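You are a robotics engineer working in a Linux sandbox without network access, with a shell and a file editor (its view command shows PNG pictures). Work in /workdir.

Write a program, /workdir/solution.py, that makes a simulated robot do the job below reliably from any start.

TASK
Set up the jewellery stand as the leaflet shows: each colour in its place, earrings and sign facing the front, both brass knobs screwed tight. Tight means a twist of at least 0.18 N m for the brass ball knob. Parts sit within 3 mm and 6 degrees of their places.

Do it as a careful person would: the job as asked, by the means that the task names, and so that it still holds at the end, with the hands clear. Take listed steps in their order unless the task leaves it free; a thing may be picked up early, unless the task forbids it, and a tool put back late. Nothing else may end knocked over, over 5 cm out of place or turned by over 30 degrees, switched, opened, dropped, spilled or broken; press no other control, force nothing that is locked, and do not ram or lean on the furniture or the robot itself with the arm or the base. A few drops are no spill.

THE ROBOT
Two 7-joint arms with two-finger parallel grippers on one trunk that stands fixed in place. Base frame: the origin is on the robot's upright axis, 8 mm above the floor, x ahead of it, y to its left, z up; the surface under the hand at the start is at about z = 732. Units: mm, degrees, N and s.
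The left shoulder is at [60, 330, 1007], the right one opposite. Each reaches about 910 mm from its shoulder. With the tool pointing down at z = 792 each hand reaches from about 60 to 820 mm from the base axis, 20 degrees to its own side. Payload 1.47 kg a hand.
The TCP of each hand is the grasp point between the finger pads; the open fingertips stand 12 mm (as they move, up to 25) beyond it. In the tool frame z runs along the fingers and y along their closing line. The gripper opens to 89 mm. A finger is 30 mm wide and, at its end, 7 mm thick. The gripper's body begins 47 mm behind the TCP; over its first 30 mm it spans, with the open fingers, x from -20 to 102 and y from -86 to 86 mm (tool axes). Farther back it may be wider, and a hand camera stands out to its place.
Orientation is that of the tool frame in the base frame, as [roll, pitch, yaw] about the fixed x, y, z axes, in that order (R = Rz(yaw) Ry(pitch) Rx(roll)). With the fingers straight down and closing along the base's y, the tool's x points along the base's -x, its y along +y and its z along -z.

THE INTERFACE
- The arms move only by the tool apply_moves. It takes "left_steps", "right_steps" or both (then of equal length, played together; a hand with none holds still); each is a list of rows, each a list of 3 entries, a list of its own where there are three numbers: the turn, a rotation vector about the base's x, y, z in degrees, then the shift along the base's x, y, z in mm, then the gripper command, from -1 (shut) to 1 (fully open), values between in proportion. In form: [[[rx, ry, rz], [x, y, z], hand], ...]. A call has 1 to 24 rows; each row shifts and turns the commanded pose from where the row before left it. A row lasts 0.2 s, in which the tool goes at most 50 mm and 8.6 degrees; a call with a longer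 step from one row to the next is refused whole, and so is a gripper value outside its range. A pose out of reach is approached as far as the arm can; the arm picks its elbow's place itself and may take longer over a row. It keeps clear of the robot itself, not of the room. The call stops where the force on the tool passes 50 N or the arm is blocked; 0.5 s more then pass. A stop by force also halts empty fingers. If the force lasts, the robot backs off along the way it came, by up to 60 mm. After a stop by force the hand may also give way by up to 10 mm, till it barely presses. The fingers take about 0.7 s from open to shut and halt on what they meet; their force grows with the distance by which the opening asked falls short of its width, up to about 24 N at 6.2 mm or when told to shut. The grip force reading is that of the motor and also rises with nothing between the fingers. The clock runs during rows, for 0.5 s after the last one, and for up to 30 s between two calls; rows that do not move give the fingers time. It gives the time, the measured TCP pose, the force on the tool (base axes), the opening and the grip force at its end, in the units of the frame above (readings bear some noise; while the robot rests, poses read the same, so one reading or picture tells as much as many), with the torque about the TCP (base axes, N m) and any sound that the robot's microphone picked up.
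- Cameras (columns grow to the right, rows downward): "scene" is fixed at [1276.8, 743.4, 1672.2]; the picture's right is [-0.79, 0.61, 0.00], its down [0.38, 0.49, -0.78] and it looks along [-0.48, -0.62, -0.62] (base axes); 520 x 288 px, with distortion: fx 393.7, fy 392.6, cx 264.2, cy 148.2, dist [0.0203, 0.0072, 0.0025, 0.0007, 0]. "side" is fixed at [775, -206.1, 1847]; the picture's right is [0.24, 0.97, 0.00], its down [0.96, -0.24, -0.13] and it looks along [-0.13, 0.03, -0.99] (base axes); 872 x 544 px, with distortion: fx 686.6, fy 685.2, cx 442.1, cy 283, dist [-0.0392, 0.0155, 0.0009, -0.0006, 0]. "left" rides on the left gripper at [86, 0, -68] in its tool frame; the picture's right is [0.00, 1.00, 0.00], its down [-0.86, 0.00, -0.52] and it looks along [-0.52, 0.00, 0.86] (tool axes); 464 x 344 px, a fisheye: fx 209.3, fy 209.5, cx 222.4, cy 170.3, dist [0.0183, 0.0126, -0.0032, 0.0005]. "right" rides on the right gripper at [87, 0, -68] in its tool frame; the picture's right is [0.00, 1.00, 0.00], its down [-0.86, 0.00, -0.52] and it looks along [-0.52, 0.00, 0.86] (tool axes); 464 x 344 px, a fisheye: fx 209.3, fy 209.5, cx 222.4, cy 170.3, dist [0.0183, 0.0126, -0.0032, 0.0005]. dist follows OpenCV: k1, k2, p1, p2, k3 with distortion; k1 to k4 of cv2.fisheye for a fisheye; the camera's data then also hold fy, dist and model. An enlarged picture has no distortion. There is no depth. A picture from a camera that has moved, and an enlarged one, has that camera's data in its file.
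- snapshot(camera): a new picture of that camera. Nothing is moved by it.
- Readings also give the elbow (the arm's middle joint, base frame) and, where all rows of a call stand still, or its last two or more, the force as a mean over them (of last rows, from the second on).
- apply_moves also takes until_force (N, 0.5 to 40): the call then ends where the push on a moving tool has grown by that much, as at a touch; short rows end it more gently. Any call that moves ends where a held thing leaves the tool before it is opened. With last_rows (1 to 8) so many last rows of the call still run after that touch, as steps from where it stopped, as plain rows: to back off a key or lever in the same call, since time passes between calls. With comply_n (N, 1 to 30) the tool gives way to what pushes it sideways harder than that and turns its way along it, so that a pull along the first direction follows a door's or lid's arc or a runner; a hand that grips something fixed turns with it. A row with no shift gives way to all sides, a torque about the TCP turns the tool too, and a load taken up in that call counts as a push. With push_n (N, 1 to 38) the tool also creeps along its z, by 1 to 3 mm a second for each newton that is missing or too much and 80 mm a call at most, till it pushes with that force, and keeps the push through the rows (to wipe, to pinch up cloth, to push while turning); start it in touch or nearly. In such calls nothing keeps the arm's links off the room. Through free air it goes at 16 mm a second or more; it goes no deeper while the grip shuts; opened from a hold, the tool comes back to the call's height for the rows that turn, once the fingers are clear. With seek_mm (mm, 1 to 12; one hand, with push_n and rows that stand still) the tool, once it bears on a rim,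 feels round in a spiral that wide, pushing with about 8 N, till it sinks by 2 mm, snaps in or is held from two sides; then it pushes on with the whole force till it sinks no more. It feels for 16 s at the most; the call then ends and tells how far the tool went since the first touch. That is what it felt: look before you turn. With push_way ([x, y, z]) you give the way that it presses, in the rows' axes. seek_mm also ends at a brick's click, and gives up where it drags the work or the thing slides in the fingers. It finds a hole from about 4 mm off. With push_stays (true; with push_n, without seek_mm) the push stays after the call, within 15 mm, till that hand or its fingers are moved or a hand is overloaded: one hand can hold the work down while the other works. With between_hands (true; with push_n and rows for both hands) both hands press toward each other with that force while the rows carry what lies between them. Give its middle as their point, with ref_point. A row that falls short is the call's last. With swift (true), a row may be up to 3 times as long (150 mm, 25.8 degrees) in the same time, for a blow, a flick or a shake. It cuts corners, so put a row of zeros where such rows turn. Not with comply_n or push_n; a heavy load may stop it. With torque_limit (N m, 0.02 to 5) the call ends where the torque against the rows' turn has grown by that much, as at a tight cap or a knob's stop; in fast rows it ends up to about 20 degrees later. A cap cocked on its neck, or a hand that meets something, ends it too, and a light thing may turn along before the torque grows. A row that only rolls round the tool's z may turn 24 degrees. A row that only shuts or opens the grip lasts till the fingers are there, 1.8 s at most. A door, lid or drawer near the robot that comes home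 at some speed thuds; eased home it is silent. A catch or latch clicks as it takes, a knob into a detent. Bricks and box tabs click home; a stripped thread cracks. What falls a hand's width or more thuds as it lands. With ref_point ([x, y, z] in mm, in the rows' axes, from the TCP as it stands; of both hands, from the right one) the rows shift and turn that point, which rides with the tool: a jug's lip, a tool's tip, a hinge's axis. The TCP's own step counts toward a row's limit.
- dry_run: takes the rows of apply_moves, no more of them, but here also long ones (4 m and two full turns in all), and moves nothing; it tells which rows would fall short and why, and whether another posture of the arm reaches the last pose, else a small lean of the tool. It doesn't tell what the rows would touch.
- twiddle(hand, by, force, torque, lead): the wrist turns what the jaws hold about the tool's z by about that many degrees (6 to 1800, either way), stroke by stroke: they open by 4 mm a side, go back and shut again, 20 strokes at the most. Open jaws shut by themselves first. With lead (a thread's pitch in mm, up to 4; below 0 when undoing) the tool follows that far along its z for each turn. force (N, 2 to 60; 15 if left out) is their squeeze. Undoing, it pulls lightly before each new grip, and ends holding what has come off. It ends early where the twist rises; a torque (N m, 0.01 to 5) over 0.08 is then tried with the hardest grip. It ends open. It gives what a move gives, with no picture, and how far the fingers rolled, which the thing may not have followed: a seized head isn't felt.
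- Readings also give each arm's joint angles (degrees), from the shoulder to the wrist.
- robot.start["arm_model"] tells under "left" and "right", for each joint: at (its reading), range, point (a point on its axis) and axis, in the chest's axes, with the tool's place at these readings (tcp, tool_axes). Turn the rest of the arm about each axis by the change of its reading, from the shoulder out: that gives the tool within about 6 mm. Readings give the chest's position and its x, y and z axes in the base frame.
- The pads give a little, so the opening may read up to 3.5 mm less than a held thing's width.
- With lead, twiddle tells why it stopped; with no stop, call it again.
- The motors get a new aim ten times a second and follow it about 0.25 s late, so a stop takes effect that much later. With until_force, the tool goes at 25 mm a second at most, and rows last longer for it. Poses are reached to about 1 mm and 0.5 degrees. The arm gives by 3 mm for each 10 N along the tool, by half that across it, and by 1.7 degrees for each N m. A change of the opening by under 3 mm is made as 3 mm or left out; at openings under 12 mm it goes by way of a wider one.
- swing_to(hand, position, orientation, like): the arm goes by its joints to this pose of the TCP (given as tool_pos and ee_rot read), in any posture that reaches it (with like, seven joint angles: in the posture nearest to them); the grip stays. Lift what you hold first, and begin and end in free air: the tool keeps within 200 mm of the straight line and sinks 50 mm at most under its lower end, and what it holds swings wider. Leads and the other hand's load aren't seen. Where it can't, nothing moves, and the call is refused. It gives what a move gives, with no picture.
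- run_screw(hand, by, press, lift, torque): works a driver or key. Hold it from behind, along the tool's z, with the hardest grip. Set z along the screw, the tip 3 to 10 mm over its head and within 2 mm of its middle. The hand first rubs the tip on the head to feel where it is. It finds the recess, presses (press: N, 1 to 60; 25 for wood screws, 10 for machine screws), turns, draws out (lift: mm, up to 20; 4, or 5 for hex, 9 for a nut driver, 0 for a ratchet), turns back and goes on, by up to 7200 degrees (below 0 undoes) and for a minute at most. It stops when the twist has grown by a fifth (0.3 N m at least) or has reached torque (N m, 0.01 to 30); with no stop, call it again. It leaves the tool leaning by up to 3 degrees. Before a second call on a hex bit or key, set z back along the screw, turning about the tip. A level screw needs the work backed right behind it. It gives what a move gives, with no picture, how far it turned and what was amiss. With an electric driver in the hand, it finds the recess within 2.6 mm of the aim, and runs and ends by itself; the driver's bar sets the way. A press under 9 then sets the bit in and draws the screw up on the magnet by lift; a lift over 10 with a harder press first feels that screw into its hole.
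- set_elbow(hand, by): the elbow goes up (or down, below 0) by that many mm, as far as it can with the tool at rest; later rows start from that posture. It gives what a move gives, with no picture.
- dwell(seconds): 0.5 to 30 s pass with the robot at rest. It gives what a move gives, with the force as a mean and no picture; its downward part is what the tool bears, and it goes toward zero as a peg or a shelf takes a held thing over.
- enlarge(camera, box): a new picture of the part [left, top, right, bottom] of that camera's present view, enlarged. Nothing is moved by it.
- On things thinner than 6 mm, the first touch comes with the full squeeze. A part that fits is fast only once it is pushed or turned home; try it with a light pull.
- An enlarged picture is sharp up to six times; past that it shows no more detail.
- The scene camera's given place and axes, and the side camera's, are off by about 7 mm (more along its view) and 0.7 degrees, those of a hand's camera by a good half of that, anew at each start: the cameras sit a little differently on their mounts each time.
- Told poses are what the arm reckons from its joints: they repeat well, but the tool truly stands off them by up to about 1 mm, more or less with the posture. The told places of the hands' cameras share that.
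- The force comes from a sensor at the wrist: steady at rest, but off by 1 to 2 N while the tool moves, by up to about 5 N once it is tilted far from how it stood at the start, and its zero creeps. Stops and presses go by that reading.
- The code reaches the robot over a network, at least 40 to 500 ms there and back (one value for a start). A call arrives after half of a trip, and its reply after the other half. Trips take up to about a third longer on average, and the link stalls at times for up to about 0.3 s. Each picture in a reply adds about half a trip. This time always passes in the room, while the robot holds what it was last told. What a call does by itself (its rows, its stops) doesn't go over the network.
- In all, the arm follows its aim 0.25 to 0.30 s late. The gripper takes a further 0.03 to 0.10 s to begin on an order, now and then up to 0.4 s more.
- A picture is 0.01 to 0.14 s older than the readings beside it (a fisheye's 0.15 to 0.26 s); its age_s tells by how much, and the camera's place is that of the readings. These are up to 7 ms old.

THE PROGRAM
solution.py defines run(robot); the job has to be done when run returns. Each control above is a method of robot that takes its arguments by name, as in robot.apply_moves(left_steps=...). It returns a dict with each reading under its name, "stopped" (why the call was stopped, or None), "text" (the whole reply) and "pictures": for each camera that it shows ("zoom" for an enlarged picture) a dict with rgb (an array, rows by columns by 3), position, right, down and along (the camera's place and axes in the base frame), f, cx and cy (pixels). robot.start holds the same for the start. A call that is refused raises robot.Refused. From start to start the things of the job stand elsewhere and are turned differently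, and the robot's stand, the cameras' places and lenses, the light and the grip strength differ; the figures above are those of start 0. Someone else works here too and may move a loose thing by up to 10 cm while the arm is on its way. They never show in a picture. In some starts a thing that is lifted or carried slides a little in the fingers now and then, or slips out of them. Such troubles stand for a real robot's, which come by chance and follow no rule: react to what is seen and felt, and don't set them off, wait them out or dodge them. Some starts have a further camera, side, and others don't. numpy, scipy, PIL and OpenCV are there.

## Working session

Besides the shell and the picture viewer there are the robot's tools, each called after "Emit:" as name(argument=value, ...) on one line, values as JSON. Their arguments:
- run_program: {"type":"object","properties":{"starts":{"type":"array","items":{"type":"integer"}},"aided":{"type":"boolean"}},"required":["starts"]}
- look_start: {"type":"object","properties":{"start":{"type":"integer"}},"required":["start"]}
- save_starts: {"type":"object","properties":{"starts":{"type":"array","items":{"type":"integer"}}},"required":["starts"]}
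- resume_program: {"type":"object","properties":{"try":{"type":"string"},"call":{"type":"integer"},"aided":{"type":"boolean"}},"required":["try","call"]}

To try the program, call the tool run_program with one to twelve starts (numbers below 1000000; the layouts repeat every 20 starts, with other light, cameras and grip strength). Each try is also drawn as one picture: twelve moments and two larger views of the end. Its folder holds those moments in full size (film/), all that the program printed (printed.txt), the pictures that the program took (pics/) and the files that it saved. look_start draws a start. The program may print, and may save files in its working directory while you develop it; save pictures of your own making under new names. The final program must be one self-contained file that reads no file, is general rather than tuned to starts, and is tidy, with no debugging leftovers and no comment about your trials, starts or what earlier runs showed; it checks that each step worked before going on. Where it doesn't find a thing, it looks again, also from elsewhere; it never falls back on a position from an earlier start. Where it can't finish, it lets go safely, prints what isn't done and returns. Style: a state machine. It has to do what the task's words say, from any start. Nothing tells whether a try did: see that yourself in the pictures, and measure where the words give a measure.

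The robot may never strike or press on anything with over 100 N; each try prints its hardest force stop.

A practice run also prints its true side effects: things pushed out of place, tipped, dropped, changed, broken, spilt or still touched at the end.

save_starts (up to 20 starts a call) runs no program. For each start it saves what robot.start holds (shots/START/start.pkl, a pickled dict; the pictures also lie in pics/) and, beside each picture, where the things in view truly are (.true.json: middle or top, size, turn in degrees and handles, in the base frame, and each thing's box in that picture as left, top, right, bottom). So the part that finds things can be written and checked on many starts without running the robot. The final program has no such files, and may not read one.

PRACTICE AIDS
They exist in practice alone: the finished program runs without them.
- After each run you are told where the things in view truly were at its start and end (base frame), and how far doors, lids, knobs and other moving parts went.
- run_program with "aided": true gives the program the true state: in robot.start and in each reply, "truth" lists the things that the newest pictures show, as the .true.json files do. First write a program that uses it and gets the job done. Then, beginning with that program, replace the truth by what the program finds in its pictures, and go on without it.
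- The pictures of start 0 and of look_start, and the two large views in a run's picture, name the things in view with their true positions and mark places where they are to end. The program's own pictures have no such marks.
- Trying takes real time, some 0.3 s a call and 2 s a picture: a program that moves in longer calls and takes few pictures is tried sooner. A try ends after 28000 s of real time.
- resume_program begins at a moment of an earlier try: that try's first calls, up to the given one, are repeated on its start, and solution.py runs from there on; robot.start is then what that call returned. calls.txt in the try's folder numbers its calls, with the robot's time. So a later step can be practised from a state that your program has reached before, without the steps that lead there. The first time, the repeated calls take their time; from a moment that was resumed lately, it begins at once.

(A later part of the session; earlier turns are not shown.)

```bash
cd /workdir && cat src/50_plan.py
```

```text
# ---------------------------------------------------------------------------
# Planning: which hand takes a part how, and where it is set down on the way
# ---------------------------------------------------------------------------

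State = enum.Enum("State", "SURVEY CHOOSE LOCATE PLAN APPROACH PULL DRAG GRASP CARRY ALIGN SEAT SET_DOWN RELEASE "
                           "VERIFY NUDGE MOUNT SCREW TIGHTEN INSPECT RECOVER FINISH")

LEAST_ROOM = 0.9
HOVER = 45.0
RUN_UP = 9.0  # How far beside its slot a finger comes down to push a leaning plate.

# How parts are pinched: the part's tilt as in RESTS, the height of the pinched spot along its z, the
# closing axis, the width, how far the fingers reach down past that spot, and a cost.
PINCHES = {
    "post": [(0, 74, Y, 14, 14, 0), (90, 58, Y, 14, 5.5, 1)],
    "bridge": [(0, 7, X, 42, 5.6, 0)],
    "knob": [(0, 8.5, Y, KNOB_WIDTH, 6, 0), (0, 22, Y, 16, 4.5, 3), (100, 6.3, Y, KNOB_WIDTH, 8, 1)],
    "cone": [(0, 16, Y, 25, 5.5, 0), (0, 32, Y, 14, 6, 5), (106, 14.5, Y, 25, 9, 1)],
    "ring": [(0, 5.5, Y, 23, 4.2, 0), (50, 4, Y, 23, 5, 1), (90, 4, Y, 23, 6, 1)],
    "card": [(0, 58, X, 2.4, 8, 0), (0, 61, X, 2.4, 5, 0.5),
             (-90, 48, Y, 50, 0.9, 12), (-90, 16, Y, 50, 0.9, 12), (-90, 32, X, 64, 0.9, 12),
             (90, 46, Y, 50, 3, 12), (90, 18, Y, 50, 3, 12), (90, 32, X, 64, 3, 12)],
    "pad": [(0, 12, Y, 39.6, 5.5, 0), (90, 8, Y, 39.6, 4, 1), (180, 6, Y, 39.6, 6, 1)],
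    "sign": [(0, 42, Y, 58, 12, 0), (0, 44, X, 3, 10, 12),
             (-90, 40, Y, 58, 1.2, 12), (-90, 12, Y, 58, 1.2, 12), (-90, 26, X, 52, 1.2, 12),
             (90, 40, Y, 58, 1.2, 12), (90, 12, Y, 58, 1.2, 12), (90, 26, X, 52, 1.2, 12)],
}
# How far from the middle of the pads the pinched spot may be.
ASIDES = {"bridge": (8, 16), "card": (8, 16), "pad": (9, 17, 24), "sign": (9, 18)}

# The tilts from which a part falls onto its base when it is let go.
RIGHTING = {"cone": (18, 28, 36), "knob": (15, 30), "ring": (15, 30, 45), "pad": (20, 40, 55)}


@dataclass(eq=False)
class Grasp:
    pose: np.ndarray
    width: float
    cost: float = 0.0
    plain: bool = False
    axial: bool = False


@dataclass(eq=False)
class Station:
    """A place for a part: the pose in which it comes to rest, and those in which it may be taken or let go."""

    pose: np.ndarray
    variants: list
    seat: bool = False
    goal: bool = False


@dataclass
class Reach:
    """A way to reach a station: which of its variants, as seen from its pose, and how far the fingers open."""

    cost: float
    station: Station
    variant: np.ndarray
    opening: float


@dataclass
class Move:
    """A hand's move with a part, which it grasps and carries, pulls from behind, or drags by its top."""

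    hand: Hand
    grasp: Grasp
    pick: Reach
    put: Reach
    manner: State = State.GRASP
    doubt: float = 0.0

    @property
    def cost(self):
        return self.grasp.cost + self.pick.cost + self.put.cost + self.doubt

    def resembles(self, other):
        """In how many respects two moves of one hand are alike: in their grasp, and in where they end."""
        alike = (norm(turn_between(self.grasp.pose, other.grasp.pose)) < 8,
                 norm((self.put.station.pose - other.put.station.pose)[:3, 3]) < 100)
        return sum(alike) * (self.hand is other.hand)


@functools.lru_cache(maxsize=None)
def grasps(kind):
    """The poses of the tool in a part's frame: at several leans, with the part at the pads' middle or sides."""
    result, leans = [], both_ways(range(7, 50, 6 if kind in ("card", "pad", "sign") else 10))
    for tilt, height, across, width, below, cost in PINCHES[kind]:
        sides, tip = (0, 180) if tilt or SYMMETRY[kind] >= 180 else (0,), finger_tip(width)
        pad = np.array(list(itertools.product(np.arange(-14.5, 15), [width / 2 - 0.6], tip - np.arange(0.5, 38))))
        for side, lean, aside in itertools.product(sides, leans, both_ways(ASIDES.get(kind, (5, 9.5)))):
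            sine, cosine = np.sin(np.radians(lean)), np.cos(np.radians(lean))
            depth = (below - 12.7 * abs(sine) - aside * sine - 3 * (1 - cosine)) / cosine
            tool = pointing_down([0, 0, 0], heading(across) - 90 + side, lean) @ shift(-aside, 0, depth - tip)
            tool = shift(z=height) @ turn(-tilt * Y) @ tool
            if SYMMETRY[kind]:
                area = (SHAPES[kind].distance(apply(tool, pad)) < 0).sum()
                firm, frailty = area > (24 if below > 3 else 2), 50 / max(area, 1) + 1.2 * abs(aside) / SHAPES[kind].radius
            else:
                firm, frailty = depth > (2.5 if tilt else 0.8), 0.06 * abs(aside) + 1.5 * max(0, 1 - depth * cosine / below)
            if firm and SHAPES[kind].distance(apply(tool, [CAMERA_PLACE]))[0] > 35:
                result.append(Grasp(tool, width, cost + frailty, not cost, not (lean or aside)))
    return result


@functools.lru_cache(maxsize=None)
def touches(kind, side):
    """The poses of the tool in a plate's frame in which a fingertip touches its top, at the front (1) or back (-1)."""
    (face, _, top), result = SHAPES[kind].corners[0].max(0), []
    for opening, azimuth, lean in itertools.product((20, 40), range(0, 360, 30), both_ways(range(7, 50, 7))):
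        tool, corners = pointing_down([0, 0, 0], azimuth, lean), hand_shape(opening).corners[0]
        finger = np.linspace(corners[:, None], corners[None], 60).reshape(-1, 3)
        heights = apply(tool, finger)[:, 2]
        tip = finger[heights < heights.min() + 5]
        inner, outer = sorted((apply(tool, tip * [1, sign, 1]) * [side, 1, 1] for sign in (1, -1)), key=lambda p: p[0, 0])
        for points in [inner] + [outer] * int(outer[:, 0].min() - inner[:, 0].max() > RUN_UP + 5):
            front = points[points[:, 0] < points[:, 0].min() + 0.1].mean(0)
            result += [Grasp(shift(side * (face - front[0]), y - front[1], top - heights.min() - 5) @ tool, opening,
                             (points is inner) + 2 * bool(azimuth % 90) + abs(y) / 20) for y in both_ways((10, 18))]
    return tuple(result)


class Planner:
    """Finds the next move of a part. It shuns moves like those that have failed before."""

    def __init__(self, scene, hands, part, failed=()):
        self.scene, self.hands, self.part, self.kind, self.failed = scene, hands, part, part.kind, failed
        self.source = self.station(part.pose, step=6, seat=scene.seat_of(part.kind, part.pose) is not None)
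        self.fallen_plate = self.kind in SLOTTED and bool(tilt_of(part.pose) > 45)
        self.stray_plate = self.fallen_plate and (self.source.seat or self.off_tray(self.source) > 0)
        self.loose_card = self.kind == "card" and self.source.seat and not self.fallen_plate
        if self.loose_card:  # Closing fingers can take the lean out of it.
            lean = np.degrees(np.arcsin(part.pose[2, 0]))
            self.source.variants = [(turn(share * lean * Y, 5 * Z), (1 - share) * abs(lean) / 3) for share in (1, 0.5, 0)]
        self.candidates = functools.lru_cache(maxsize=None)(self.within_reach)
        self.reach = functools.lru_cache(maxsize=None)(self.best_reach)

    def station(self, pose, cost=0.0, step=15, **flags):
        yaws = range(0, 360, SYMMETRY[self.kind] or step)
        if self.kind == "bridge":  # It is too long to be swung round in front of the leaflet.
            yaws = [180 * (pose[:3, 0] @ self.part.pose[:3, 0] < 0)]
        return Station(pose, [(turn(yaw * Z), cost) for yaw in yaws], **flags)

    def off_tray(self, station):
        """How far a station lies beyond the edge of the part's tray."""
        tray = self.scene.tray_of(self.kind)
        middle = apply(inverse(tray.pose) @ station.pose, self.part.shape.middle)
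        return float(norm(np.maximum(np.abs(middle) - tray.shape.half_size, 0)[:2]))

    def righting(self, pose):
        """A station at which the part may also be let go tilted, to fall onto its base."""
        station, base = self.station(pose), self.part.shape.corners[0]
        for yaw, tilt, spin in itertools.product(range(0, 360, SYMMETRY[self.kind] or 30), RIGHTING[self.kind],
                                                 range(0, 360, SYMMETRY[self.kind] or 360)):
            tilted = turn(yaw * Z) @ turn(tilt * Y, base[:, 2].min() / 2 * Z) @ turn(spin * Z)
            lift = base[:, 2].min() - apply(tilted, base if self.kind == "cone" else self.part.shape.cloud)[:, 2].min()
            station.variants += [(shift(z=lift + fall) @ tilted, (tilt / 25) ** 2 + fall / 3) for fall in (1, 4, 8)]
        return station

    def free_seats(self):
        """Stations at the empty seats in the part's tray and on the stand."""
        scene, kind, stations = self.scene, self.kind, []
        sockets = np.array([seat[:2, 3] for seat in scene.tray_seats("post")])
        for seat in scene.seats(kind):
            in_tray = scene.board_under(seat) is not scene.plinth
            usable = in_tray or (scene.borne(kind, seat) and kind not in ("bridge", "knob"))
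            if usable and not scene.in_the_way(self.part, way_into(kind, seat)):
                wide = kind == "cone" and norm(sockets - seat[:2, 3]).min() < 1
                cost = in_tray * (4 if kind == "card" else 1)
                stations.append(self.righting(seat) if wide else self.station(seat, cost, seat=True))
                if self.fallen_plate:
                    stations.append(self.station(seat @ turn(180 * Z), cost, seat=True))
        return stations

    def clear_spots(self):
        """Poses on the table, the trays and the plinth with level, bare ground all round."""
        scene, radius = self.scene, self.part.shape.radius + 3
        marks = np.vstack([apply(board.pose, np.vstack([board.shape.points, board.shape.skin])) for board in scene.boards])
        for x, y in itertools.product((-200, -160, -120, -72, -28, 18, 60), range(-560, 561, 40)):
            point = apply(scene.row, [x, y, 0])
            point[2] = scene.ground(point[None])[0]
            if norm((marks - point)[:, :2]).min() > radius and all(
                    thing.shape.distance(apply(inverse(thing.pose), point + np.outer([10, 50, 90], Z))).min() > radius + 18
                    for thing in scene.known(self.part, *scene.boards)):
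                yield shift(*point) @ turn(heading(scene.row[:3, 0]) * Z)

    def nearest_first(self, stations, *ends):
        return sorted(stations, key=lambda s: sum(norm((s.pose - end.pose)[:3, 3]) ** 1.2 for end in (self.source, *ends)))

    def standing_spots(self):
        """Stations on bare ground. For the bridge there is room only on its tray, or next to it."""
        if self.kind == "bridge":
            poses = (self.laid_level(self.scene.tray_of("bridge").pose @ shift(x, y, TRAY_TOP) @ turn(yaw * Z))
                     for x in range(-150, 0, 20) for y in (-25, 0, 25) for yaw in both_ways((10, 20)))
            return [self.station(pose) for pose in poses
                    if pose is not None and self.scene.room(self.part.shape, shift(z=9) @ pose, self.part) > 6]
        lying = tilt_of(self.source.pose) > 15 and self.kind in RIGHTING
        return [self.righting(pose) if lying else self.station(pose) for pose in self.clear_spots()]

    def lying_spots(self):
        """Stations at which the part lies on its side, pointing in various directions."""
        shape, spots = self.part.shape, self.nearest_first(map(self.station, self.clear_spots()))
        face_up = self.fallen_plate and self.source.pose[2, 0] > 0
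        lying = centred(shape, turn(RESTS[self.kind][0 if face_up else 1][0] * Y), np.zeros(3))
        lying = shift(z=-apply(lying, shape.cloud)[:, 2].min()) @ lying
        spots = [spot for spot in spots if not self.off_tray(spot)][::2] * self.fallen_plate + spots[:40:5]
        return [self.station(spot.pose @ turn(yaw * Z) @ lying) for spot in spots for yaw in range(0, 360, 45)]

    def within_reach(self, station, hand, usable=None):
        """For each grasp: the variants of a station that the arm can reach, with their costs, the cheapest first."""
        usable = usable or [grasp for grasp in grasps(self.kind)
                            if not (station.goal and self.kind == "knob" and grasp.width < KNOB_WIDTH)]
        variants, extras = map(np.array, zip(*station.variants))
        tools = station.pose @ variants[None] @ np.array([grasp.pose for grasp in usable])[:, None]
        leans = np.degrees(np.arccos(np.clip(-tools[..., 2, 2], -1, 1)))
        stretches = norm(tools[..., :3, 3] - 247 * tools[..., :3, 2] - hand.arm.shoulder)
        which = np.argwhere((leans < 62) & (stretches < LONGEST_STRETCH + 80) & (np.abs(tools[..., 2, 1]) < 0.55))
        result = {}
        if len(which):
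            tools, leans = tools[tuple(which.T)], leans[tuple(which.T)]
            postures, strains = hand.arm.postures(tools, self.fallen_plate)
            gaps = self.scene.room_for_balls(*hand.arm.balls(postures), self.part) - 26 * (strains == AWKWARD)
            costs = strains + (leans / 30) ** 2 + extras[which[:, 1]] + np.interp(gaps, [6, 12, 25], [12, 2.2, 0])
            if self.kind in (*SLOTTED, "pad", "bridge"):  # A low camera sees these, or their places, poorly.
                costs += 4 * np.maximum(-tools[:, 2, 0], 0)
            costs[gaps < 6] = np.inf
            for index in np.argsort(costs)[:np.isfinite(costs).sum()]:
                result.setdefault(usable[which[index, 0]], []).append((costs[index], variants[which[index, 1]]))
        return result

    def best_reach(self, station, hand, grasp, usable=None):
        """The cheapest way to reach a station with a grasp that leaves room for the hand, or None."""
        best, scene = None, self.scene if self.loose_card and station is self.source else self.scene.without(self.part)
        for cost, variant in self.candidates(station, hand, usable).get(grasp, []):
            if best and best.cost <= cost:
                break
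            tool = station.pose @ variant @ grasp.pose
            for margin in (6, 10, 16):
                opening = max(13, round(grasp.width + margin))
                if self.scene.room(hand_shape(opening), tool, self.part, most=2) < LEAST_ROOM:
                    break
                gap = min(scene.room(hand_shape(opening), shift(z=z) @ tool, most=7) for z in (4, 25, HOVER))
                if gap < LEAST_ROOM or hand.arm.postures(shift(z=HOVER) @ tool, self.fallen_plate)[1][0] == np.inf:
                    continue
                total = cost + (16 - margin) / 10 + 4 * (1 - gap / 7) ** 2
                if not best or total < best.cost:
                    best = Reach(total, station, variant, opening)
        return best

    def carry(self, source, target):
        """The cheapest single carry from one station to another, or None."""
        best, least = None, np.inf
        for hand in self.hands:
            picks = self.candidates(source, hand, None)
            puts = self.candidates(target, hand, None) if picks else {}
            bounds = [(g.cost + picks[g][0][0] + puts[g][0][0], g) for g in picks if g in puts]
            for bound, grasp in sorted(bounds, key=lambda entry: entry[0]):
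                if least <= bound:
                    break
                pick = self.reach(source, hand, grasp)
                put = pick and self.reach(target, hand, grasp)
                if put:
                    move = Move(hand, grasp, pick, put)
                    move.doubt = 2 * sum(map(move.resembles, self.failed))
                    if move.cost < least:
                        best, least = move, move.cost
        return best

    def can_be_taken(self):
        return any(self.reach(self.source, hand, grasp)
                   for hand in self.hands for grasp in self.candidates(self.source, hand, None))

    def cost_onward(self, station, onward):
        """What it costs to go on from a station by way of one of some (cost, station) pairs; infinite if it cannot."""
        rest = self.station(station.pose)
        moves = ((self.carry(rest, later), cost) for cost, later in onward)
        return min(itertools.islice((move.cost + cost for move, cost in moves if move), 2), default=np.inf)

    def first_carry(self, place):
        """The first carry of the shortest way to the part's place, or None."""
        source, goal, lying = self.source, self.station(place, seat=True, goal=True), tilt_of(self.source.pose) > 45
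        if not self.can_be_taken():
            return None
        direct = self.carry(source, goal)
        if direct and direct.cost < 10:
            return direct
        ways, onward = [(direct.cost - 6, direct)] if direct else [], []
        waypoints = [station for station in self.free_seats() if not np.allclose(station.pose, place)]
        waypoints += self.standing_spots() if self.kind in (*STANDING, "bridge") else []
        waypoints = [station for station in self.nearest_first(waypoints, goal)
                     if norm((station.pose - source.pose)[:3, 3]) > 10 or tilt_of(source.pose) > 15
                     or self.kind in SLOTTED and station.pose[:3, 0] @ source.pose[:3, 0] < 0]
        for station in waypoints * (1 + self.fallen_plate):  # A plate that stands again may have to go from slot to slot.
            cost = self.cost_onward(station, [(0, goal)] + onward * self.fallen_plate)
            if cost < np.inf:
                onward.append((cost + 6, station))
                ways += [(first.cost + cost, first) for first in [self.carry(source, station)] if first]
            if len(ways) >= 5 or (len(onward) >= 12 and lying and not self.fallen_plate):
                break
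        if min((cost for cost, _ in ways), default=np.inf) > 20 + 25 * self.fallen_plate:
            for station in waypoints + (self.lying_spots() if lying else []):
                first = self.carry(source, station)
                cost = self.cost_onward(station, onward if self.fallen_plate else onward[:6]) if first else np.inf
                if first and self.stray_plate and self.off_tray(station) < max(1, self.off_tray(source) - 60):
                    cost = min(cost, 200 + self.off_tray(station))
                ways += [(first.cost + cost, first)] if cost < np.inf else []
                if sum(cost < 200 for cost, _ in ways) >= 12:
                    break
        return min(ways, key=lambda way: way[0])[1] if ways else None

    def carry_aside(self, solids):
        """A carry that takes the part well away from some (shape, pose) pairs and from the plinth, or None."""
        plinth, moves = self.scene.plinth, []
        spots = self.lying_spots() * self.fallen_plate if self.kind in SLOTTED else self.standing_spots()
        for station in self.nearest_first(self.free_seats()) + self.nearest_first(spots):
            solid = self.part.shape, station.pose
            if gap_between(solid, (plinth.shape, plinth.pose), 65) >= 65 \
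                    and all(gap_between(solid, other, 32) >= 32 for other in solids):
                moves += filter(None, [self.carry(self.source, station)])
            if len(moves) >= 6:
                break
        return min(moves, key=lambda move: move.cost - 3 * move.put.station.seat, default=None)

    def put_down(self, hand, station):
        """A way to a station, or else to any free one, with the part as it now sits in the hand; or None."""
        grasp = Grasp(inverse(hand.grip), hand.width)
        others = self.free_seats() + (self.standing_spots() if self.kind in STANDING else [])
        return next(filter(None, (self.best_reach(one, hand, grasp, (grasp,))
                                  for one in [station, *self.nearest_first(others)])), None)

    def laid_level(self, pose):
        """The pose let down onto the ground, or None if the part might tip or catch on an edge there."""
        shape, steps = self.part.shape, np.linspace(-1, 1, 41)
        half = np.abs(pose[2, :3]) < 0.7
        grid = np.array(list(itertools.product(*[steps if level else [0] for level in half])))
        heights = self.scene.ground(apply(pose, shape.middle + grid * (shape.half_size + 4)))
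        bearing = grid[heights == heights.max()][:, half]
        drop = apply(pose, shape.cloud)[:, 2].min() - heights.max()
        if drop < -2 or max(*bearing.min(0), *-bearing.max(0)) > -0.25:
            return None
        return shift(z=-drop) @ pose

    def can_pass(self, hand, opening, tools, *but):
        postures, strains = hand.arm.postures(tools)
        return (strains.max() < np.inf and self.scene.room_for_balls(*hand.arm.balls(postures), *but).min() > 10
                and all(self.scene.room(hand_shape(opening), tool, *but) > 0 for tool in tools))

    def contacts(self, hand, opening, outward):
        """Poses of the tool with the fingertips behind the part, and then such with the fingertips on top of it."""
        part, fingers = self.part, hand_shape(opening)
        heights = apply(part.pose, part.shape.cloud)[:, 2]
        behind = [(0, min(8, np.ptp(heights) - 2))] * int(np.ptp(heights) > 7 and self.kind not in SLOTTED)
        twists = both_ways((25, 50, 80) if self.kind in SLOTTED else ())
        for (nearer, depth), twist in itertools.product(behind + [(0, 0), (12, 0)], twists):
            for lean in range(0, 60, 4):
                tool = pointing_down(part.middle, heading(outward) + twist, lean)
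                tip = min(apply(tool, fingers.corners[0] * [1, 0, 1]), key=lambda corner: corner[2])
                tool = shift(*[*part.middle[:2], heights.max() - depth] - nearer * outward - tip) @ tool
                while depth and gap_between((fingers, tool), (part.shape, part.pose), 2) < 2:
                    tool = shift(*outward) @ tool
                if self.can_pass(hand, opening, [shift(z=HOVER) @ tool, tool], part):
                    yield tool, State.PULL if depth else State.DRAG

    def slides(self, outward):
        """Motions that slide the part to level ground, the shortest first, with their bearings, costs and end poses."""
        part, bare, flat = self.part, self.scene.without(*self.scene.parts), self.part.pose
        pulls, bearings, yaws = range(18, 190, 12), [0], both_ways((10, 20))
        if self.kind in SLOTTED:
            pulls, bearings, yaws = (20, 35, 55, 80, 110, 150), range(0, 360, 30), both_ways((15, 30, 50))
            flat = turn(swing(flat[:3, 0], np.copysign(1, flat[2, 0]) * Z), part.middle) @ flat
            flat[2, 3] += apply(part.pose, part.shape.cloud)[:, 2].min() - apply(flat, part.shape.cloud)[:, 2].min()
        for pull, bearing, yaw in itertools.product(pulls, bearings, yaws):
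            motion = shift(*apply(turn(bearing * Z), -pull * outward)) @ turn(yaw * Z, part.middle)
            end = self.laid_level(motion @ flat) if np.radians(abs(yaw)) * part.shape.radius < 0.6 * pull else None
            if end is not None and all(bare.room(part.shape, shift(z=4) @ pose) > -1
                                       for pose in straight(part.pose, motion @ part.pose, 8)):
                yield motion, bearing, (pull + abs(yaw)) / 40, end

    def drag(self, place):
        """A move that slides the part to where it can be taken, or None."""
        scene, part, drags = self.scene, self.part, []
        if self.kind in ("knob", "cone") or (self.kind != "bridge" and (self.source.seat or self.fallen_plate and self.can_be_taken())):
            return None
        hand = min(self.hands, key=lambda one: norm(part.middle - one.arm.shoulder))
        outward = unit((part.middle - hand.arm.shoulder) * [1, 1, 0])
        if self.kind not in SLOTTED:
            axes = part.pose[:3, :1 if self.kind == "bridge" else 3].T * [1, 1, 0]
            outward = unit(max([*axes, *-axes], key=lambda axis: axis @ outward))
        opening = round(min(60, 0.8 * part.shape.radius))
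        contacts = list(self.contacts(hand, opening, outward))
        for motion, bearing, cost, end in self.slides(outward) if contacts else ():
            blockers = scene.in_the_way(part, way_along(part.pose, end))
            short = Planner(scene.without(part, *blockers), self.hands,
                            Thing(part.kind, part.colour, shift(*6 * outward * (not bearing)) @ end))
            onward = short.carry(short.source, short.station(place) if self.kind == "bridge" else short.source)
            for tool, manner in contacts if onward else ():
                if self.can_pass(hand, opening, straight(tool, motion @ tool, 15), part, *blockers):
                    cost += len(blockers) + onward.cost / 5 + 2 * (manner is State.DRAG)
                    drags.append(Move(hand, Grasp(inverse(part.pose) @ tool, opening), Reach(0, self.source, np.eye(4), opening),
                                      Reach(cost, self.station(end), inverse(end) @ motion @ part.pose, opening), manner))
                    break
            if len(drags) >= 10:
                break
        return min(drags, key=lambda move: move.cost, default=None)

    def poke(self, place, side):
        """The hand and the touch with which a plate at its place is best pushed from the front (1) or back (-1)."""
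        station, best, least = self.station(place), None, np.inf
        options = [(touch.cost + ways[0][0], hand, touch) for hand in self.hands
                   for touch, ways in self.within_reach(station, hand, touches(self.kind, side)).items()]
        for cost, hand, touch in sorted(options, key=lambda option: option[0]):
            if least <= cost:
                break
            tools = [place @ shift(side * x, 0, z) @ touch.pose for x in (RUN_UP, -3.5 - 1.5 * side) for z in (0, 20, HOVER)]
            gap = min(self.scene.room(hand_shape(touch.width), tool, self.part, most=6) for tool in tools)
            if gap > LEAST_ROOM and cost + 6 - gap < least and (hand.arm.postures(tools)[1] < np.inf).all():
                best, least = (hand, touch), cost + 6 - gap
        if not best:
            raise Setback(f"no hand has room to straighten the {self.part}")
        return best

    def stroke(self, place):
        """The hand and the run of its poses with which a knob at a place is screwed on fastest."""
        yaws, options = np.arange(0, -720, -7.5), []
        for hand, grasp in itertools.product(self.hands, [grasp for grasp in grasps(self.kind) if grasp.plain]):
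            tools = [place @ turn(yaw * Z) @ grasp.pose for yaw in yaws[:48]]
            postures, strains = hand.arm.postures(tools)
            free = (strains < np.inf) & (self.scene.room_for_balls(*hand.arm.balls(postures), self.part) > 12)
            for index in np.flatnonzero(free):
                free[index] = self.scene.room(hand_shape(grasp.width + 14), tools[index], self.part, most=1) > 0
            run = []
            for index, yaw in enumerate(yaws):
                smooth = abs(postures[index % 48, 6] - postures[index % 48 - 1, 6]) < 30
                run = (run * int(smooth) + [yaw]) * int(free[index % 48])
                options.append((len(run) * (1 + 2 * grasp.axial) - 4 * grasp.cost, hand, grasp, run))
        _, hand, grasp, run = max(options, key=lambda option: option[0])
        if len(run) < 4:
            raise Setback("no hand has room to turn the knob")
        return hand, [place @ turn(yaw * Z) @ grasp.pose for yaw in (run[::3] if grasp.axial else run)]


def way_into(kind, seat):
    """The poses through which a part comes down into a seat."""
    return [shift(z=z) @ seat for z in np.arange(0, FITS[kind][1] + 26, 12)]


def way_along(start, end):
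    """The poses through which a part is dragged."""
    return straight(shift(z=(end - start)[2, 3]) @ start, end, 15)
```

```bash
cd /workdir && cat src/60_job.py; cat dbg.py xdrop2.py
```

```text
# ---------------------------------------------------------------------------
# The job, as a state machine
# ---------------------------------------------------------------------------

SIGHTING = 25.0
MOST_SETBACKS, MOST_MISSES, MOST_NUDGES = 15, 4, 10
KNOB_OPENING = KNOB_WIDTH + 12
TIGHT, FIRM = 0.21, 0.26  # N m: the least twist that counts, and the twist to aim at


@dataclass(eq=False)
class Step:
    """Filling one place on the stand or, if there are solids to keep off, moving a part out of their way."""

    kind: str
    index: int = 0
    part: Thing = None
    keep_off: list = field(default_factory=list)
    tight: bool = False
    done: bool = False
    plans: int = 0
    setbacks: int = 0
    nudges: int = 0
    balance: float = 0.3  # Where the top of a card or the sign is thought to be when it stands on its edge.

    def takes(self, part):
        return part.kind == self.kind and (self.kind not in LEAFLET_COLOURS
                                           or part.colour == LEAFLET_COLOURS[self.kind][self.index])

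    def __str__(self):
        return f"clearing away the {self.part}" if self.keep_off else f"{self.kind} {self.index + 1}"


def sits_at(part, place):
    """Whether a part is straight and fully down in a place, which then holds it within the tolerance."""
    off, period = inverse(place) @ part.pose, SYMMETRY[part.kind]
    twist = abs((heading(off[:3, 0]) + period / 2) % period - period / 2) if period else 0
    miss = apply(off, part.shape.middle) - part.shape.middle
    return norm(miss[:2]) < 5 and abs(miss[2]) < 2.8 and max(tilt_of(off), twist) < 4.5


def lean_in(part, slot):
    """The angle by which a card or the sign leans forward in its slot."""
    top = apply(inverse(slot) @ part.pose, 2 * part.shape.middle * Z)
    return float(np.clip(np.degrees(top[0] / (top[2] - 5)), -SLOT_PLAY, SLOT_PLAY))


class Job:
    """Each state is a method that returns the next state, or raises a Setback."""

    def __init__(self, robot):
        link, self.scene = Link(robot), Scene()
        self.hands = left, right = [Hand(link, self.scene, side) for side in ("left", "right")]
        left.other, right.other = right, left
        self.lookout = Lookout(self.scene, self.hands)
        self.steps = [Step(kind, index) for kind, places in PLACES.items() for index in range(len(places))]
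        self.step, self.hand, self.move, self.target = self.steps[0], right, None, None
        self.snags, self.failed = collections.Counter(), collections.defaultdict(list)
        self.stroke, self.turned, self.misses = [], 0.0, 0
        self.surveyed = self.inspected = self.nudged = False

    def run(self, state=State.SURVEY):
        while state:
            try:
                state = getattr(self, "on_" + state.name.lower())()
            except Setback as setback:
                print(f"{self.step}: {setback}")
                self.step.setbacks += 1
                state = State.RECOVER if self.step.setbacks < MOST_SETBACKS else State.FINISH

    @property
    def part(self):
        return self.step.part

    def place(self, step):
        return self.scene.places(step.kind)[step.index]

    def planner(self):
        return Planner(self.scene, self.hands, self.part, self.failed[self.part])

    def entry(self, reach):
        """How far above a station the part begins to engage with it."""
        return FITS[self.part.kind][1] if reach.station.seat else 0

    def tool_for_pick(self):
        return self.part.pose @ self.move.pick.variant @ self.move.grasp.pose

    def tool_over(self, pose, height):
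        return shift(z=height) @ pose @ self.move.put.variant @ inverse(self.hand.grip)

    def height_left(self):
        """How far the held part is above its target."""
        return (self.hand.tool - self.tool_over(self.target, 0))[2, 3]

    def blame_grasp(self, complaint):
        self.failed[self.part].append(copy.copy(self.move))
        return Setback(complaint)

    def clear_away(self, parts, solids):
        self.steps[:0] = [Step(part.kind, part=part, keep_off=solids) for part in parts]
        return State.CHOOSE

    def judge(self, otherwise):
        """The state that follows from where the part has just been seen."""
        step, part, place = self.step, self.part, self.place(self.step)
        if step.keep_off:
            step.done = all(gap_between((part.shape, part.pose), solid, 45) >= 45 if solid[0] is SHAPES["plinth"]
                            else gap_between((part.shape, part.pose), solid, 12) >= 12 for solid in step.keep_off)
        elif step.kind == "knob":
            miss = apply(inverse(place), part.pose[:3, 3])
            threaded = norm(miss[:2]) < 5 and abs(miss[2]) < 7
            if threaded and not step.tight:
                return State.MOUNT
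            step.done = step.tight = threaded
        elif step.kind in SLOTTED:
            lean = lean_in(part, place)
            step.done = sits_at(part, place @ turn(lean * Y, 5 * Z))
            if step.done and self.inspected and abs(lean) > np.interp(step.nudges, [0, MOST_NUDGES], [2.2, SLOT_PLAY]):
                step.done = False
                return State.NUDGE
        elif step.kind in ("post", "bridge") and any(other.tight for other in self.steps):
            step.done = self.scene.is_built_in(part)
        else:
            step.done = sits_at(part, place)
        return State.CHOOSE if step.done else otherwise

    def on_survey(self):
        scene, kinds = self.scene, list(PLACES)
        for hand in self.hands:
            if scene.plinth.pose is not None:
                hand.park()
            hand.unfold()
        self.lookout.survey()
        self.surveyed = True
        if self.part:
            return State.CHOOSE
        self.steps.sort(key=lambda s: (kinds.index(s.kind), -norm(self.place(s)[:3, 3] - scene.tray_of(s.kind).middle)))
        return self.clear_away(scene.overshadowed(), [(scene.plinth.shape, scene.plinth.pose)])

    def on_choose(self):
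        """Take the next step. Among steps of one kind, parts that have given trouble come last."""
        waiting = [step for step in self.steps if not step.done]
        if not self.surveyed or not waiting:
            return State.INSPECT if self.surveyed else State.SURVEY
        waiting.sort(key=lambda step: self.inspected and step.kind not in SLOTTED)
        placed = [step.part for step in self.steps if step.done and not step.keep_off]
        pairs = [(step, part) for step in waiting for part in self.scene.parts
                 if step.kind == waiting[0].kind and step.takes(part) and part not in placed]

        def rank(pair):
            step, part = pair
            there = part.pose is not None and norm((part.pose - self.place(step))[:3, 3]) < 8
            return (not there, self.snags[part], waiting.index(step), part is not step.part,
                    999 if part.pose is None else tilt_of(part.pose))

        self.step, self.step.part = (waiting[0], waiting[0].part) if waiting[0].keep_off else min(pairs, key=rank)
        return State.LOCATE

    def on_locate(self):
        part = self.part
        if not self.surveyed:
            return State.SURVEY
        self.scene.settle()
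        if not (part.pose is not None and self.lookout.locate(part, part.pose) or self.lookout.search(part)):
            self.snags[part] += 1
            raise Setback(f"the {part} is nowhere to be seen")
        return self.judge(State.PLAN)

    def on_plan(self):
        step, part, planner = self.step, self.part, self.planner()
        step.plans += 1
        if step.plans % 5 == 0:
            raise Setback(f"the {part} is taking many moves")
        if step.keep_off:
            self.move = planner.carry_aside(step.keep_off)
            step.done = not self.move
            return State.APPROACH if self.move else State.CHOOSE
        way = way_into(part.kind, self.place(step))
        if not self.scene.in_the_way(part, way):
            self.move = planner.first_carry(self.place(step))
            if not self.move and (self.snags[part] or planner.stray_plate or len(PLACES[part.kind]) == 1):
                self.move = planner.drag(self.place(step))
            if not self.move:
                self.snags[part] += 1
                raise Setback(f"no grip takes the {part} to its place for now")
            if self.move.manner is State.GRASP:
                return State.APPROACH
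            way = way_along(part.pose, self.move.put.station.pose)
        blockers = self.scene.in_the_way(part, way)
        return self.clear_away(blockers, [(part.shape, pose) for pose in way]) if blockers else State.APPROACH

    def on_approach(self):
        self.hand = hand = self.move.hand
        part = self.part
        hand.hover(self.tool_for_pick(), self.move.pick.opening)
        score, pose = self.scene.refind(part, hand.zoom(part.middle, part.shape.radius + 15))
        if score < FAINT:
            raise self.blame_grasp(f"the {part} is no longer where it was")
        part.pose, self.inspected = pose, False
        return self.move.manner

    def on_pull(self):
        self.hand.descend(self.tool_for_pick())
        return self.draw_near(functools.partial(self.hand.move, until_force=8))

    def on_drag(self):
        self.hand.lower_to(shift(z=2) @ self.tool_for_pick())
        self.hand.press(2, 5)
        return self.draw_near(functools.partial(self.hand.slide, force=5))

    def draw_near(self, along):
        hand, end = self.hand, self.move.put.station.pose
        tool = end @ self.move.put.variant @ self.move.grasp.pose
        along(straight(hand.aim, shift(z=(hand.aim - tool)[2, 3]) @ tool, 3))
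        hand.rise(HOVER)
        self.part.pose = end
        return State.LOCATE

    def on_grasp(self):
        hand, own_weight = self.hand, self.hand.weight
        if hand.lower_to(self.tool_for_pick()) > 2:
            raise self.blame_grasp("the fingers have met something on their way down")
        if self.part.kind in SLOTTED and self.scene.gap_below(finger_shape(hand.opening), self.tool_for_pick()) < 6.5:
            hand.open(self.move.grasp.width + 5)  # So thin a plate is caught only by fingertips that touch the ground.
            hand.press(1, 2)
        self.part.pose = self.part.pose @ self.move.pick.variant
        if not hand.pinch(self.part, self.move.grasp.width):
            raise self.blame_grasp(f"the fingers have not shut on the {self.part}")
        if not hand.lift(min(HOVER, self.entry(self.move.pick) + 22), own_weight):
            raise self.blame_grasp(f"the {self.part} does not come up freely")
        self.misses = 0
        return State.CARRY

    def on_carry(self):
        tool = self.tool_over(self.move.put.station.pose, 0)
        if not (self.hand.try_travel(shift(z=self.entry(self.move.put) + SIGHTING) @ tool) and self.hand.clear_elbow(tool)):
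            raise self.blame_grasp(f"there is no clear way for the {self.part}")
        return State.ALIGN

    def on_align(self):
        """Measure the held part and its target in the same pictures."""
        scene, hand, part, move, station = self.scene, self.hand, self.part, self.move, self.move.put.station
        mouth = apply(station.pose, self.entry(move.put) * Z)
        pictures = [hand.zoom((part.middle + mouth) / 2, part.shape.radius + SIGHTING), hand.snapshot()]
        if hand.regrip(pictures[0]) and self.misses < MOST_MISSES:
            self.misses += 1
            move.put = self.planner().put_down(hand, station) or move.put
            return State.CARRY
        board, change = scene.board_under(station.pose), None
        if board:
            change = scene.anchor(board, pictures, part)
        if change is not None:
            station.pose = change @ station.pose
        elif board is scene.plinth:
            self.surveyed = False
            raise Setback("the plinth is no longer where it was")
        on_stand = station.seat and board is scene.plinth
        self.target = scene.true_place(part.kind, station.pose, pictures) if on_stand else station.pose
        return State.SEAT if station.seat else State.SET_DOWN

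    def on_seat(self):
        """Press the part home, rubbing it over the rim if it does not sink at once."""
        hand, kind, entry = self.hand, self.part.kind, self.entry(self.move.put)
        above, home = self.tool_over(self.target, entry + 2.5), FITS[kind][2]
        hand.go(straight(hand.aim, above, 7) + [above])
        weight = hand.weight
        hand.press(entry + 2.5, 6)
        if hand.weight > weight - 3.5:
            hand.press(3, 6)
        if self.height_left() > home:
            hand.slide([shift(*point) @ hand.aim for point in (*circle(1.5, 0, 10), 0 * Z)], 3)
            hand.press(self.height_left(), 6)
        self.misses += 1
        if -7 < self.height_left() <= home or (kind in SLOTTED and self.misses >= MOST_MISSES):
            return State.RELEASE
        hand.rise(9)
        if kind == "knob" and hand.weight > weight + 0.6:  # The post comes along, so the thread has taken.
            hand.press(9, 6)
            return State.RELEASE
        hand.rise(entry + 5 + max(0, 18 - self.height_left()))
        if self.misses >= MOST_MISSES:
            raise self.blame_grasp(f"the {self.part} does not go into its place")
        return State.CARRY

    def on_set_down(self):
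        self.hand.lower_to(self.tool_over(self.target, -0.5))
        return State.RELEASE

    def on_release(self):
        self.hand.open(self.move.put.opening)
        self.hand.rise(HOVER)
        variant = self.move.put.variant
        self.part.pose = self.target @ variant if tilt_of(variant) < 1 else self.target
        return State.VERIFY if self.move.put.station.goal else State.LOCATE

    def on_verify(self):
        scene, part = self.scene, self.part
        score, pose = scene.find_in(part, [self.hand.zoom(part.middle, part.shape.radius + 15)], part.pose)
        if score < LIKELY or part.doubtful:
            return State.LOCATE
        part.pose = pose
        return self.judge(State.LOCATE)

    def on_nudge(self):
        """Straighten a plate: tip it back, which brings its foot to the slot's front, and ease its top forward."""
        step, side = self.step, np.sign(lean_in(self.part, self.place(self.step)))
        step.nudges, self.nudged = step.nudges + 1, True
        if side > 0:
            self.poke(1, -4.8)
        step.balance = self.poke(-1, np.clip(step.balance - side * (step.nudges > 1), -2.5, 2.5))
        self.part.pose = self.place(step)
        return State.VERIFY

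    def poke(self, side, aim):
        """Push a plate's top from the front (1) or from behind (-1) to an aim. Returns where it has been pushed to."""
        self.hand, touch = hand, _ = self.planner().poke(self.place(self.step), side)

        def tool_at(x):
            return self.place(self.step) @ shift(x) @ touch.pose

        hand.hover(tool_at(side * RUN_UP), touch.width)
        self.scene.anchor(self.scene.plinth, [hand.zoom(self.part.middle, 70), hand.snapshot()])
        hand.descend(tool_at(side * RUN_UP))
        hand.move(straight(hand.aim, tool_at(aim), 1) + [tool_at(aim)], until_force=3)
        reached = (hand.tool - tool_at(0))[:3, 3] @ self.place(self.step)[:3, 0]
        hand.go(straight(hand.aim, tool_at(aim + 5 * side), 1.5))
        hand.rise(HOVER)
        return reached

    def on_mount(self):
        """Bring open fingers round a knob that sits on its thread."""
        self.scene.settle()
        self.target = self.place(self.step)
        self.target[:2, 3] = (self.target[:2, 3] + self.part.pose[:2, 3]) / 2
        self.hand, self.stroke = self.planner().stroke(shift(z=1.5) @ self.target)
        self.turned = 0.0
        self.hand.hover(self.stroke[0], KNOB_OPENING)
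        self.hand.descend(self.stroke[0])
        return State.SCREW

    def on_screw(self):
        """Turn the knob by one stroke, and come back with open fingers."""
        hand, axis_point = self.hand, self.target[:3, 3]
        if self.turned > 1.7 * THREAD_TURNS * 360:
            raise Setback("the knob turns without getting tight")
        slack = hand.twist(axis_point)
        if not hand.shut(KNOB_WIDTH):
            raise Setback("the fingers have not shut on the knob")
        resists = hand.move(self.stroke, torque_limit=0.15) or hand.twist(axis_point) > slack + 0.1
        self.unwind()
        return State.TIGHTEN if resists else State.SCREW

    def unwind(self):
        hand, stroke = self.hand, self.stroke
        here = np.argmin([norm(turn_between(tool, hand.tool)) for tool in stroke])
        self.turned += 10 + here * norm(turn_between(*stroke[:2]))
        hand.open(KNOB_OPENING)
        hand.go(straight(hand.aim, stroke[here]) + stroke[here::-1])

    def on_tighten(self):
        """Turn the knob on in small steps, until the wrist feels a firm twist."""
        hand, axis_point = self.hand, self.target[:3, 3]
        slack, most = hand.twist(axis_point), 0.0
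        hand.shut(KNOB_WIDTH)
        for yaw in np.arange(2.5, min(33, 7.5 * len(self.stroke) - 7), 2.5):
            hand.go([turn(-yaw * Z, axis_point) @ self.stroke[0]] * 2)
            most = max(most, hand.twist(axis_point) - slack)
            if most >= FIRM:
                break
        self.unwind()
        if most < TIGHT:
            return State.SCREW
        print(f"{self.step}: tightened with {most:.2f} N m")
        self.step.tight, self.part.pose = True, self.target
        hand.rise(HOVER)
        return State.VERIFY

    def on_inspect(self):
        """Look the stand over. Go back to the plates, which any jolt may tip, and to whatever is not plainly in place."""
        scene = self.scene
        if self.inspected and not self.nudged:
            return State.FINISH
        self.inspected, self.nudged = True, False
        pictures = self.lookout.views(scene.plinth.middle + 40 * Z, 170)
        scene.anchor(scene.plinth, pictures)
        for step in (step for step in self.steps if not step.keep_off and step.kind != "post"):
            part = step.part
            score = scene.find_in(part, pictures, self.place(step))[0]
            step.done = score > FAINT and sits_at(part, self.place(step)) and step.kind not in SLOTTED
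        return State.CHOOSE

    def on_recover(self):
        """Take a held part back to where it came from, or else set it down where it is; then get clear."""
        hand, move, step = self.hand, self.move, self.step
        if step.setbacks % 4 == 0:  # Things may not be where they are thought to be.
            self.surveyed, step.done = False, bool(step.keep_off)
        if hand.held and move.pick:
            move.put, move.pick, self.misses = move.pick, None, 0
            return State.CARRY
        for hand in self.hands:
            hand.withdraw()
        return State.CHOOSE

    def on_finish(self):
        for hand in self.hands:
            try:
                hand.withdraw()
                hand.park()
            except Setback as setback:
                print(f"Getting clear: {setback}")
        waiting = [str(step) for step in self.steps if not step.done and not step.keep_off]
        print("Not done: " + ", ".join(waiting) if waiting else "The stand is set up.")


def run(robot):
    Job(robot).run()
import pickle,time,os,sys
np.set_printoptions(precision=1,suppress=True,linewidth=200)
LOG=open('log.txt','w');CALLS=[0];PICS=[];OLD={}
def log(*a): print(*a,file=LOG,flush=True)
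def d(a,b): return np.r_[(b-a)[:3,3],turn_between(a,b)]
_call=Link.call
def call(self,name,**k):
    CALLS[0]+=1;r=_call(self,name,**k)
    snd=[l for l in r['text'].split('\n') if l.lower().startswith(('sound','heard','micro'))]
    if r.get('stopped') or snd: log('   call',CALLS[0],name,r.get('stopped'),snd)
    return r
Link.call=call
def keep(f):
    def g(self,*a):
        p=f(self,*a);p.n=CALLS[0];p.side=self.side;PICS.append(p);return p
    return g
Hand.zoom=keep(Hand.zoom);Hand.snapshot=keep(Hand.snapshot)
_fit=fit
def fit(pictures,shape,pose,blockers,*a,**k):
    r=_fit(pictures,shape,pose,blockers,*a,**k);who=sys._getframe(1).f_code.co_name
    if who.startswith('on_') or who in('anchor','true_place'):
        nm=[n for n,s in SHAPES.items() if s is shape][0];m=shift(*shape.middle)
        fr=_fit(pictures,shape,r,blockers,1.6,5,3,3)
        log('   fit',who,nm,d(pose@m,r@m),'sup',np.array([100*edge_support(p,shape,r,blockers)[0] for p in pictures]).round(),'free',d(r@m,fr@m))
    return r
_find_in=Scene.find_in
def find_in(self,t,pics,seat):
    s,p=_find_in(self,t,pics,seat)
    if sys._getframe(1).f_code.co_name.startswith('on_'): log('   fit find_in',t,'%.2f'%s,None if p is None else d(seat,p))
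    return s,p
Scene.find_in=find_in
ONLY=None
_survey=Job.on_survey
def on_survey(self):
    r=_survey(self)
    if ONLY: self.steps=[s for s in self.steps if s.kind in ONLY]
    return r
Job.on_survey=on_survey
_regrip=Hand.regrip
def regrip(self,p):
    old=self.grip;r=_regrip(self,p);m=shift(*self.held.shape.middle)
    log('   regrip',r,d(old@m,self.grip@m),'sup %.2f'%edge_support(p,self.held.shape,self.held.pose,self.scene.solids(self.held))[0]);return r
Hand.regrip=regrip
_press=Hand.press
def press(self,*a):
    t=self.tool;_press(self,*a);log('   press',d(t,self.tool)[:3],self.reading('force'))
Hand.press=press
def save(job,state):
    sc=job.scene;pics=[]
    for p in PICS:
        im=np.ascontiguousarray(p.shot['rgb'][:,:,::-1])
        for t in sc.known():
            _,px,_=p.outline(t.shape,t.pose,sc.solids(t))
            for u,v in np.round(px).astype(int): im[v,u]=(0,0,255) if t.colour not in('red','pink') else (255,255,0)
        cv2.imwrite('o%04d_%s.png'%(p.n,job.last),im)
        pics.append((p.n,p.side,p.opening,p.shot))
    PICS.clear();OLD.setdefault(CALLS[0],[]).extend(pics);pics=OLD[CALLS[0]];[OLD.pop(k) for k in list(OLD) if k!=CALLS[0]];link=job.hands[0].link;keepers=link.robot,link.readings;link.robot=None;link.readings={k:v for k,v in link.readings.items() if k not in('pictures','text')}
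    with open('j%04d.pkl'%CALLS[0],'wb') as f: Pk(f).dump((job,state.name if state else None,pics))
    link.robot,link.readings=keepers
class Pk(pickle.Pickler):
    def reducer_override(self,o):
        if isinstance(o,Picture): return object.__new__,(Picture,),{k:v for k,v in o.__dict__.items() if not(isinstance(v,np.ndarray) and v.nbytes>1e5) and k not in('tints','slopes')}
        return NotImplemented
    def persistent_id(self,o): return o.__name__ if isinstance(o,type) and globals().get(o.__name__) is o else None
class Un(pickle.Unpickler):
    def persistent_load(self,n): return globals()[n]
class Stop(Exception): pass
def traced(name):
    f=getattr(Job,name)
    def g(self):
        self.last=name[3:]+'_'+self.step.kind+('X' if self.step.keep_off else str(self.step.index));t0=time.process_time();old=self.part.pose if self.part else None
        if STOP(self,name[3:]): raise Stop()
        try: r=f(self)
        except Setback as e: log(CALLS[0],self.last,'SETBACK',e);save(self,State.RECOVER);raise
        x='';h=self.hand;p=self.part
        if name=='on_survey': x=[self.scene.table,self.scene.plinth.middle]+[np.r_[d(h.camera.told,h.camera.mount),h.camera.bias] for h in self.hands]+[str(p) for p in self.scene.parts if p.pose is None]
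        if name=='on_locate': x=str(p),p.middle,'tilt %.0f'%angle(p.pose[:3,2],Z),'' if old is None else d(old,p.pose)[:3]
        if name=='on_plan' and r==State.APPROACH: m=self.move;x=m.hand.side,'cost %.1f'%m.cost,m.manner.name,'goal' if m.put.station.goal else m.put.station.pose[:3,3],'lean %.0f/%.0f tilt %.0f'%(angle(self.tool_for_pick()[:3,2],-Z),angle((m.put.station.pose@m.put.variant@m.grasp.pose)[:3,2],-Z),tilt_of(m.put.station.pose@m.put.variant)),m.pick.opening,m.put.opening
        if name=='on_nudge': x=h.side,'lean %.0f'%angle(h.tool[:3,2],-Z),'from %.1f'%apply(inverse(self.place(self.step))@old,2*p.shape.middle*Z)[0],'balance %.1f'%self.step.balance,'w',h.opening
        if name=='on_mount': x=h.side,len(self.stroke),'lean %.0f'%angle(self.stroke[0][:3,2],-Z)
        if name=='on_tighten': x=r.name,self.turned
        if name in('on_grasp','on_carry'): x=h.opening,h.reading('grasp_force'),h.reading('force')
        if name=='on_seat': x=r.name,d(self.tool_over(self.target,0),h.tool),h.reading('force')
        if name=='on_verify': x=self.step.done,apply(inverse(self.place(self.step)),p.middle)-p.shape.middle,turn_between(np.eye(4),inverse(self.place(self.step))@p.pose),'lean %.1f'%lean_in(p,self.place(self.step)),[(t['name'][:4],t['tilt']) for t in h.link.readings.get('truth',[]) if 'card' in t['name']]
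        if name not in('on_choose','on_release','on_screw','on_approach','on_carry','on_align') or r==State.CARRY: log(CALLS[0],self.last,*x,'%.0fs'%(time.process_time()-t0))
        save(self,r);return r
    setattr(Job,name,g)
STOP=lambda job,name:False
RESUME=None
def AFTER(job): pass
def run(robot):
    for n in dir(Job):
        if n.startswith('on_'): traced(n)
    t0=time.time()
    if RESUME:
        job,state,_=Un(open('/workdir/runs/%s/j%04d.pkl'%RESUME,'rb')).load();state=State[state];CALLS[0]=RESUME[1]
        link=job.hands[0].link;link.robot,link.readings=robot,dict(robot.start)
    else: job,state=Job(robot),State.SURVEY
    try: job.run(state)
    except Stop: AFTER(job)
    T=job.hands[0].link.readings.get('truth')
    if T: print('tilts',' '.join('%s%d'%(t['name'].split()[-1][:2],t.get('tilt',0)) for t in T if t.get('tilt',0)>0))
    import resource;print('real %.0f s, cpu %.0f s, %d MB'%(time.time()-t0,time.process_time(),resource.getrusage(0).ru_maxrss/1024))
DROPPED=set();RNG=np.random.default_rng(int(os.getcwd().split('start')[1]));WHICH=('black',str(RNG.choice(LEAFLET_COLOURS['card'])))
_go=Hand.go
def go(self,path):
    if self.held and self.held.kind in SLOTTED and self.held.colour in WHICH and self.held not in DROPPED and sys._getframe(1).f_code.co_name=='try_travel' and len(path)>8:
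        DROPPED.add(self.held);t=self.held;far=[i for i,p in enumerate(path[:-3]) if norm((p-path[0])[:2,3])>15 and norm((p-path[-1])[:2,3])>40] or [3]
        n=int(RNG.choice(far[:max(1,int(.8*len(far)))]));_go(self,path[:n+1]);self.command=float(np.clip(2*(self.width+12)/OPEN-1,-1,1));self.held=None
        _go(self,path[n+1:n+4]);t.pose=self.tool@self.grip;t.pose=shift(z=-self.scene.gap_below(t.shape,t.pose))@t.pose;t.doubtful=True
        raise Setback('DROP')
    _go(self,path)
Hand.go=go
```

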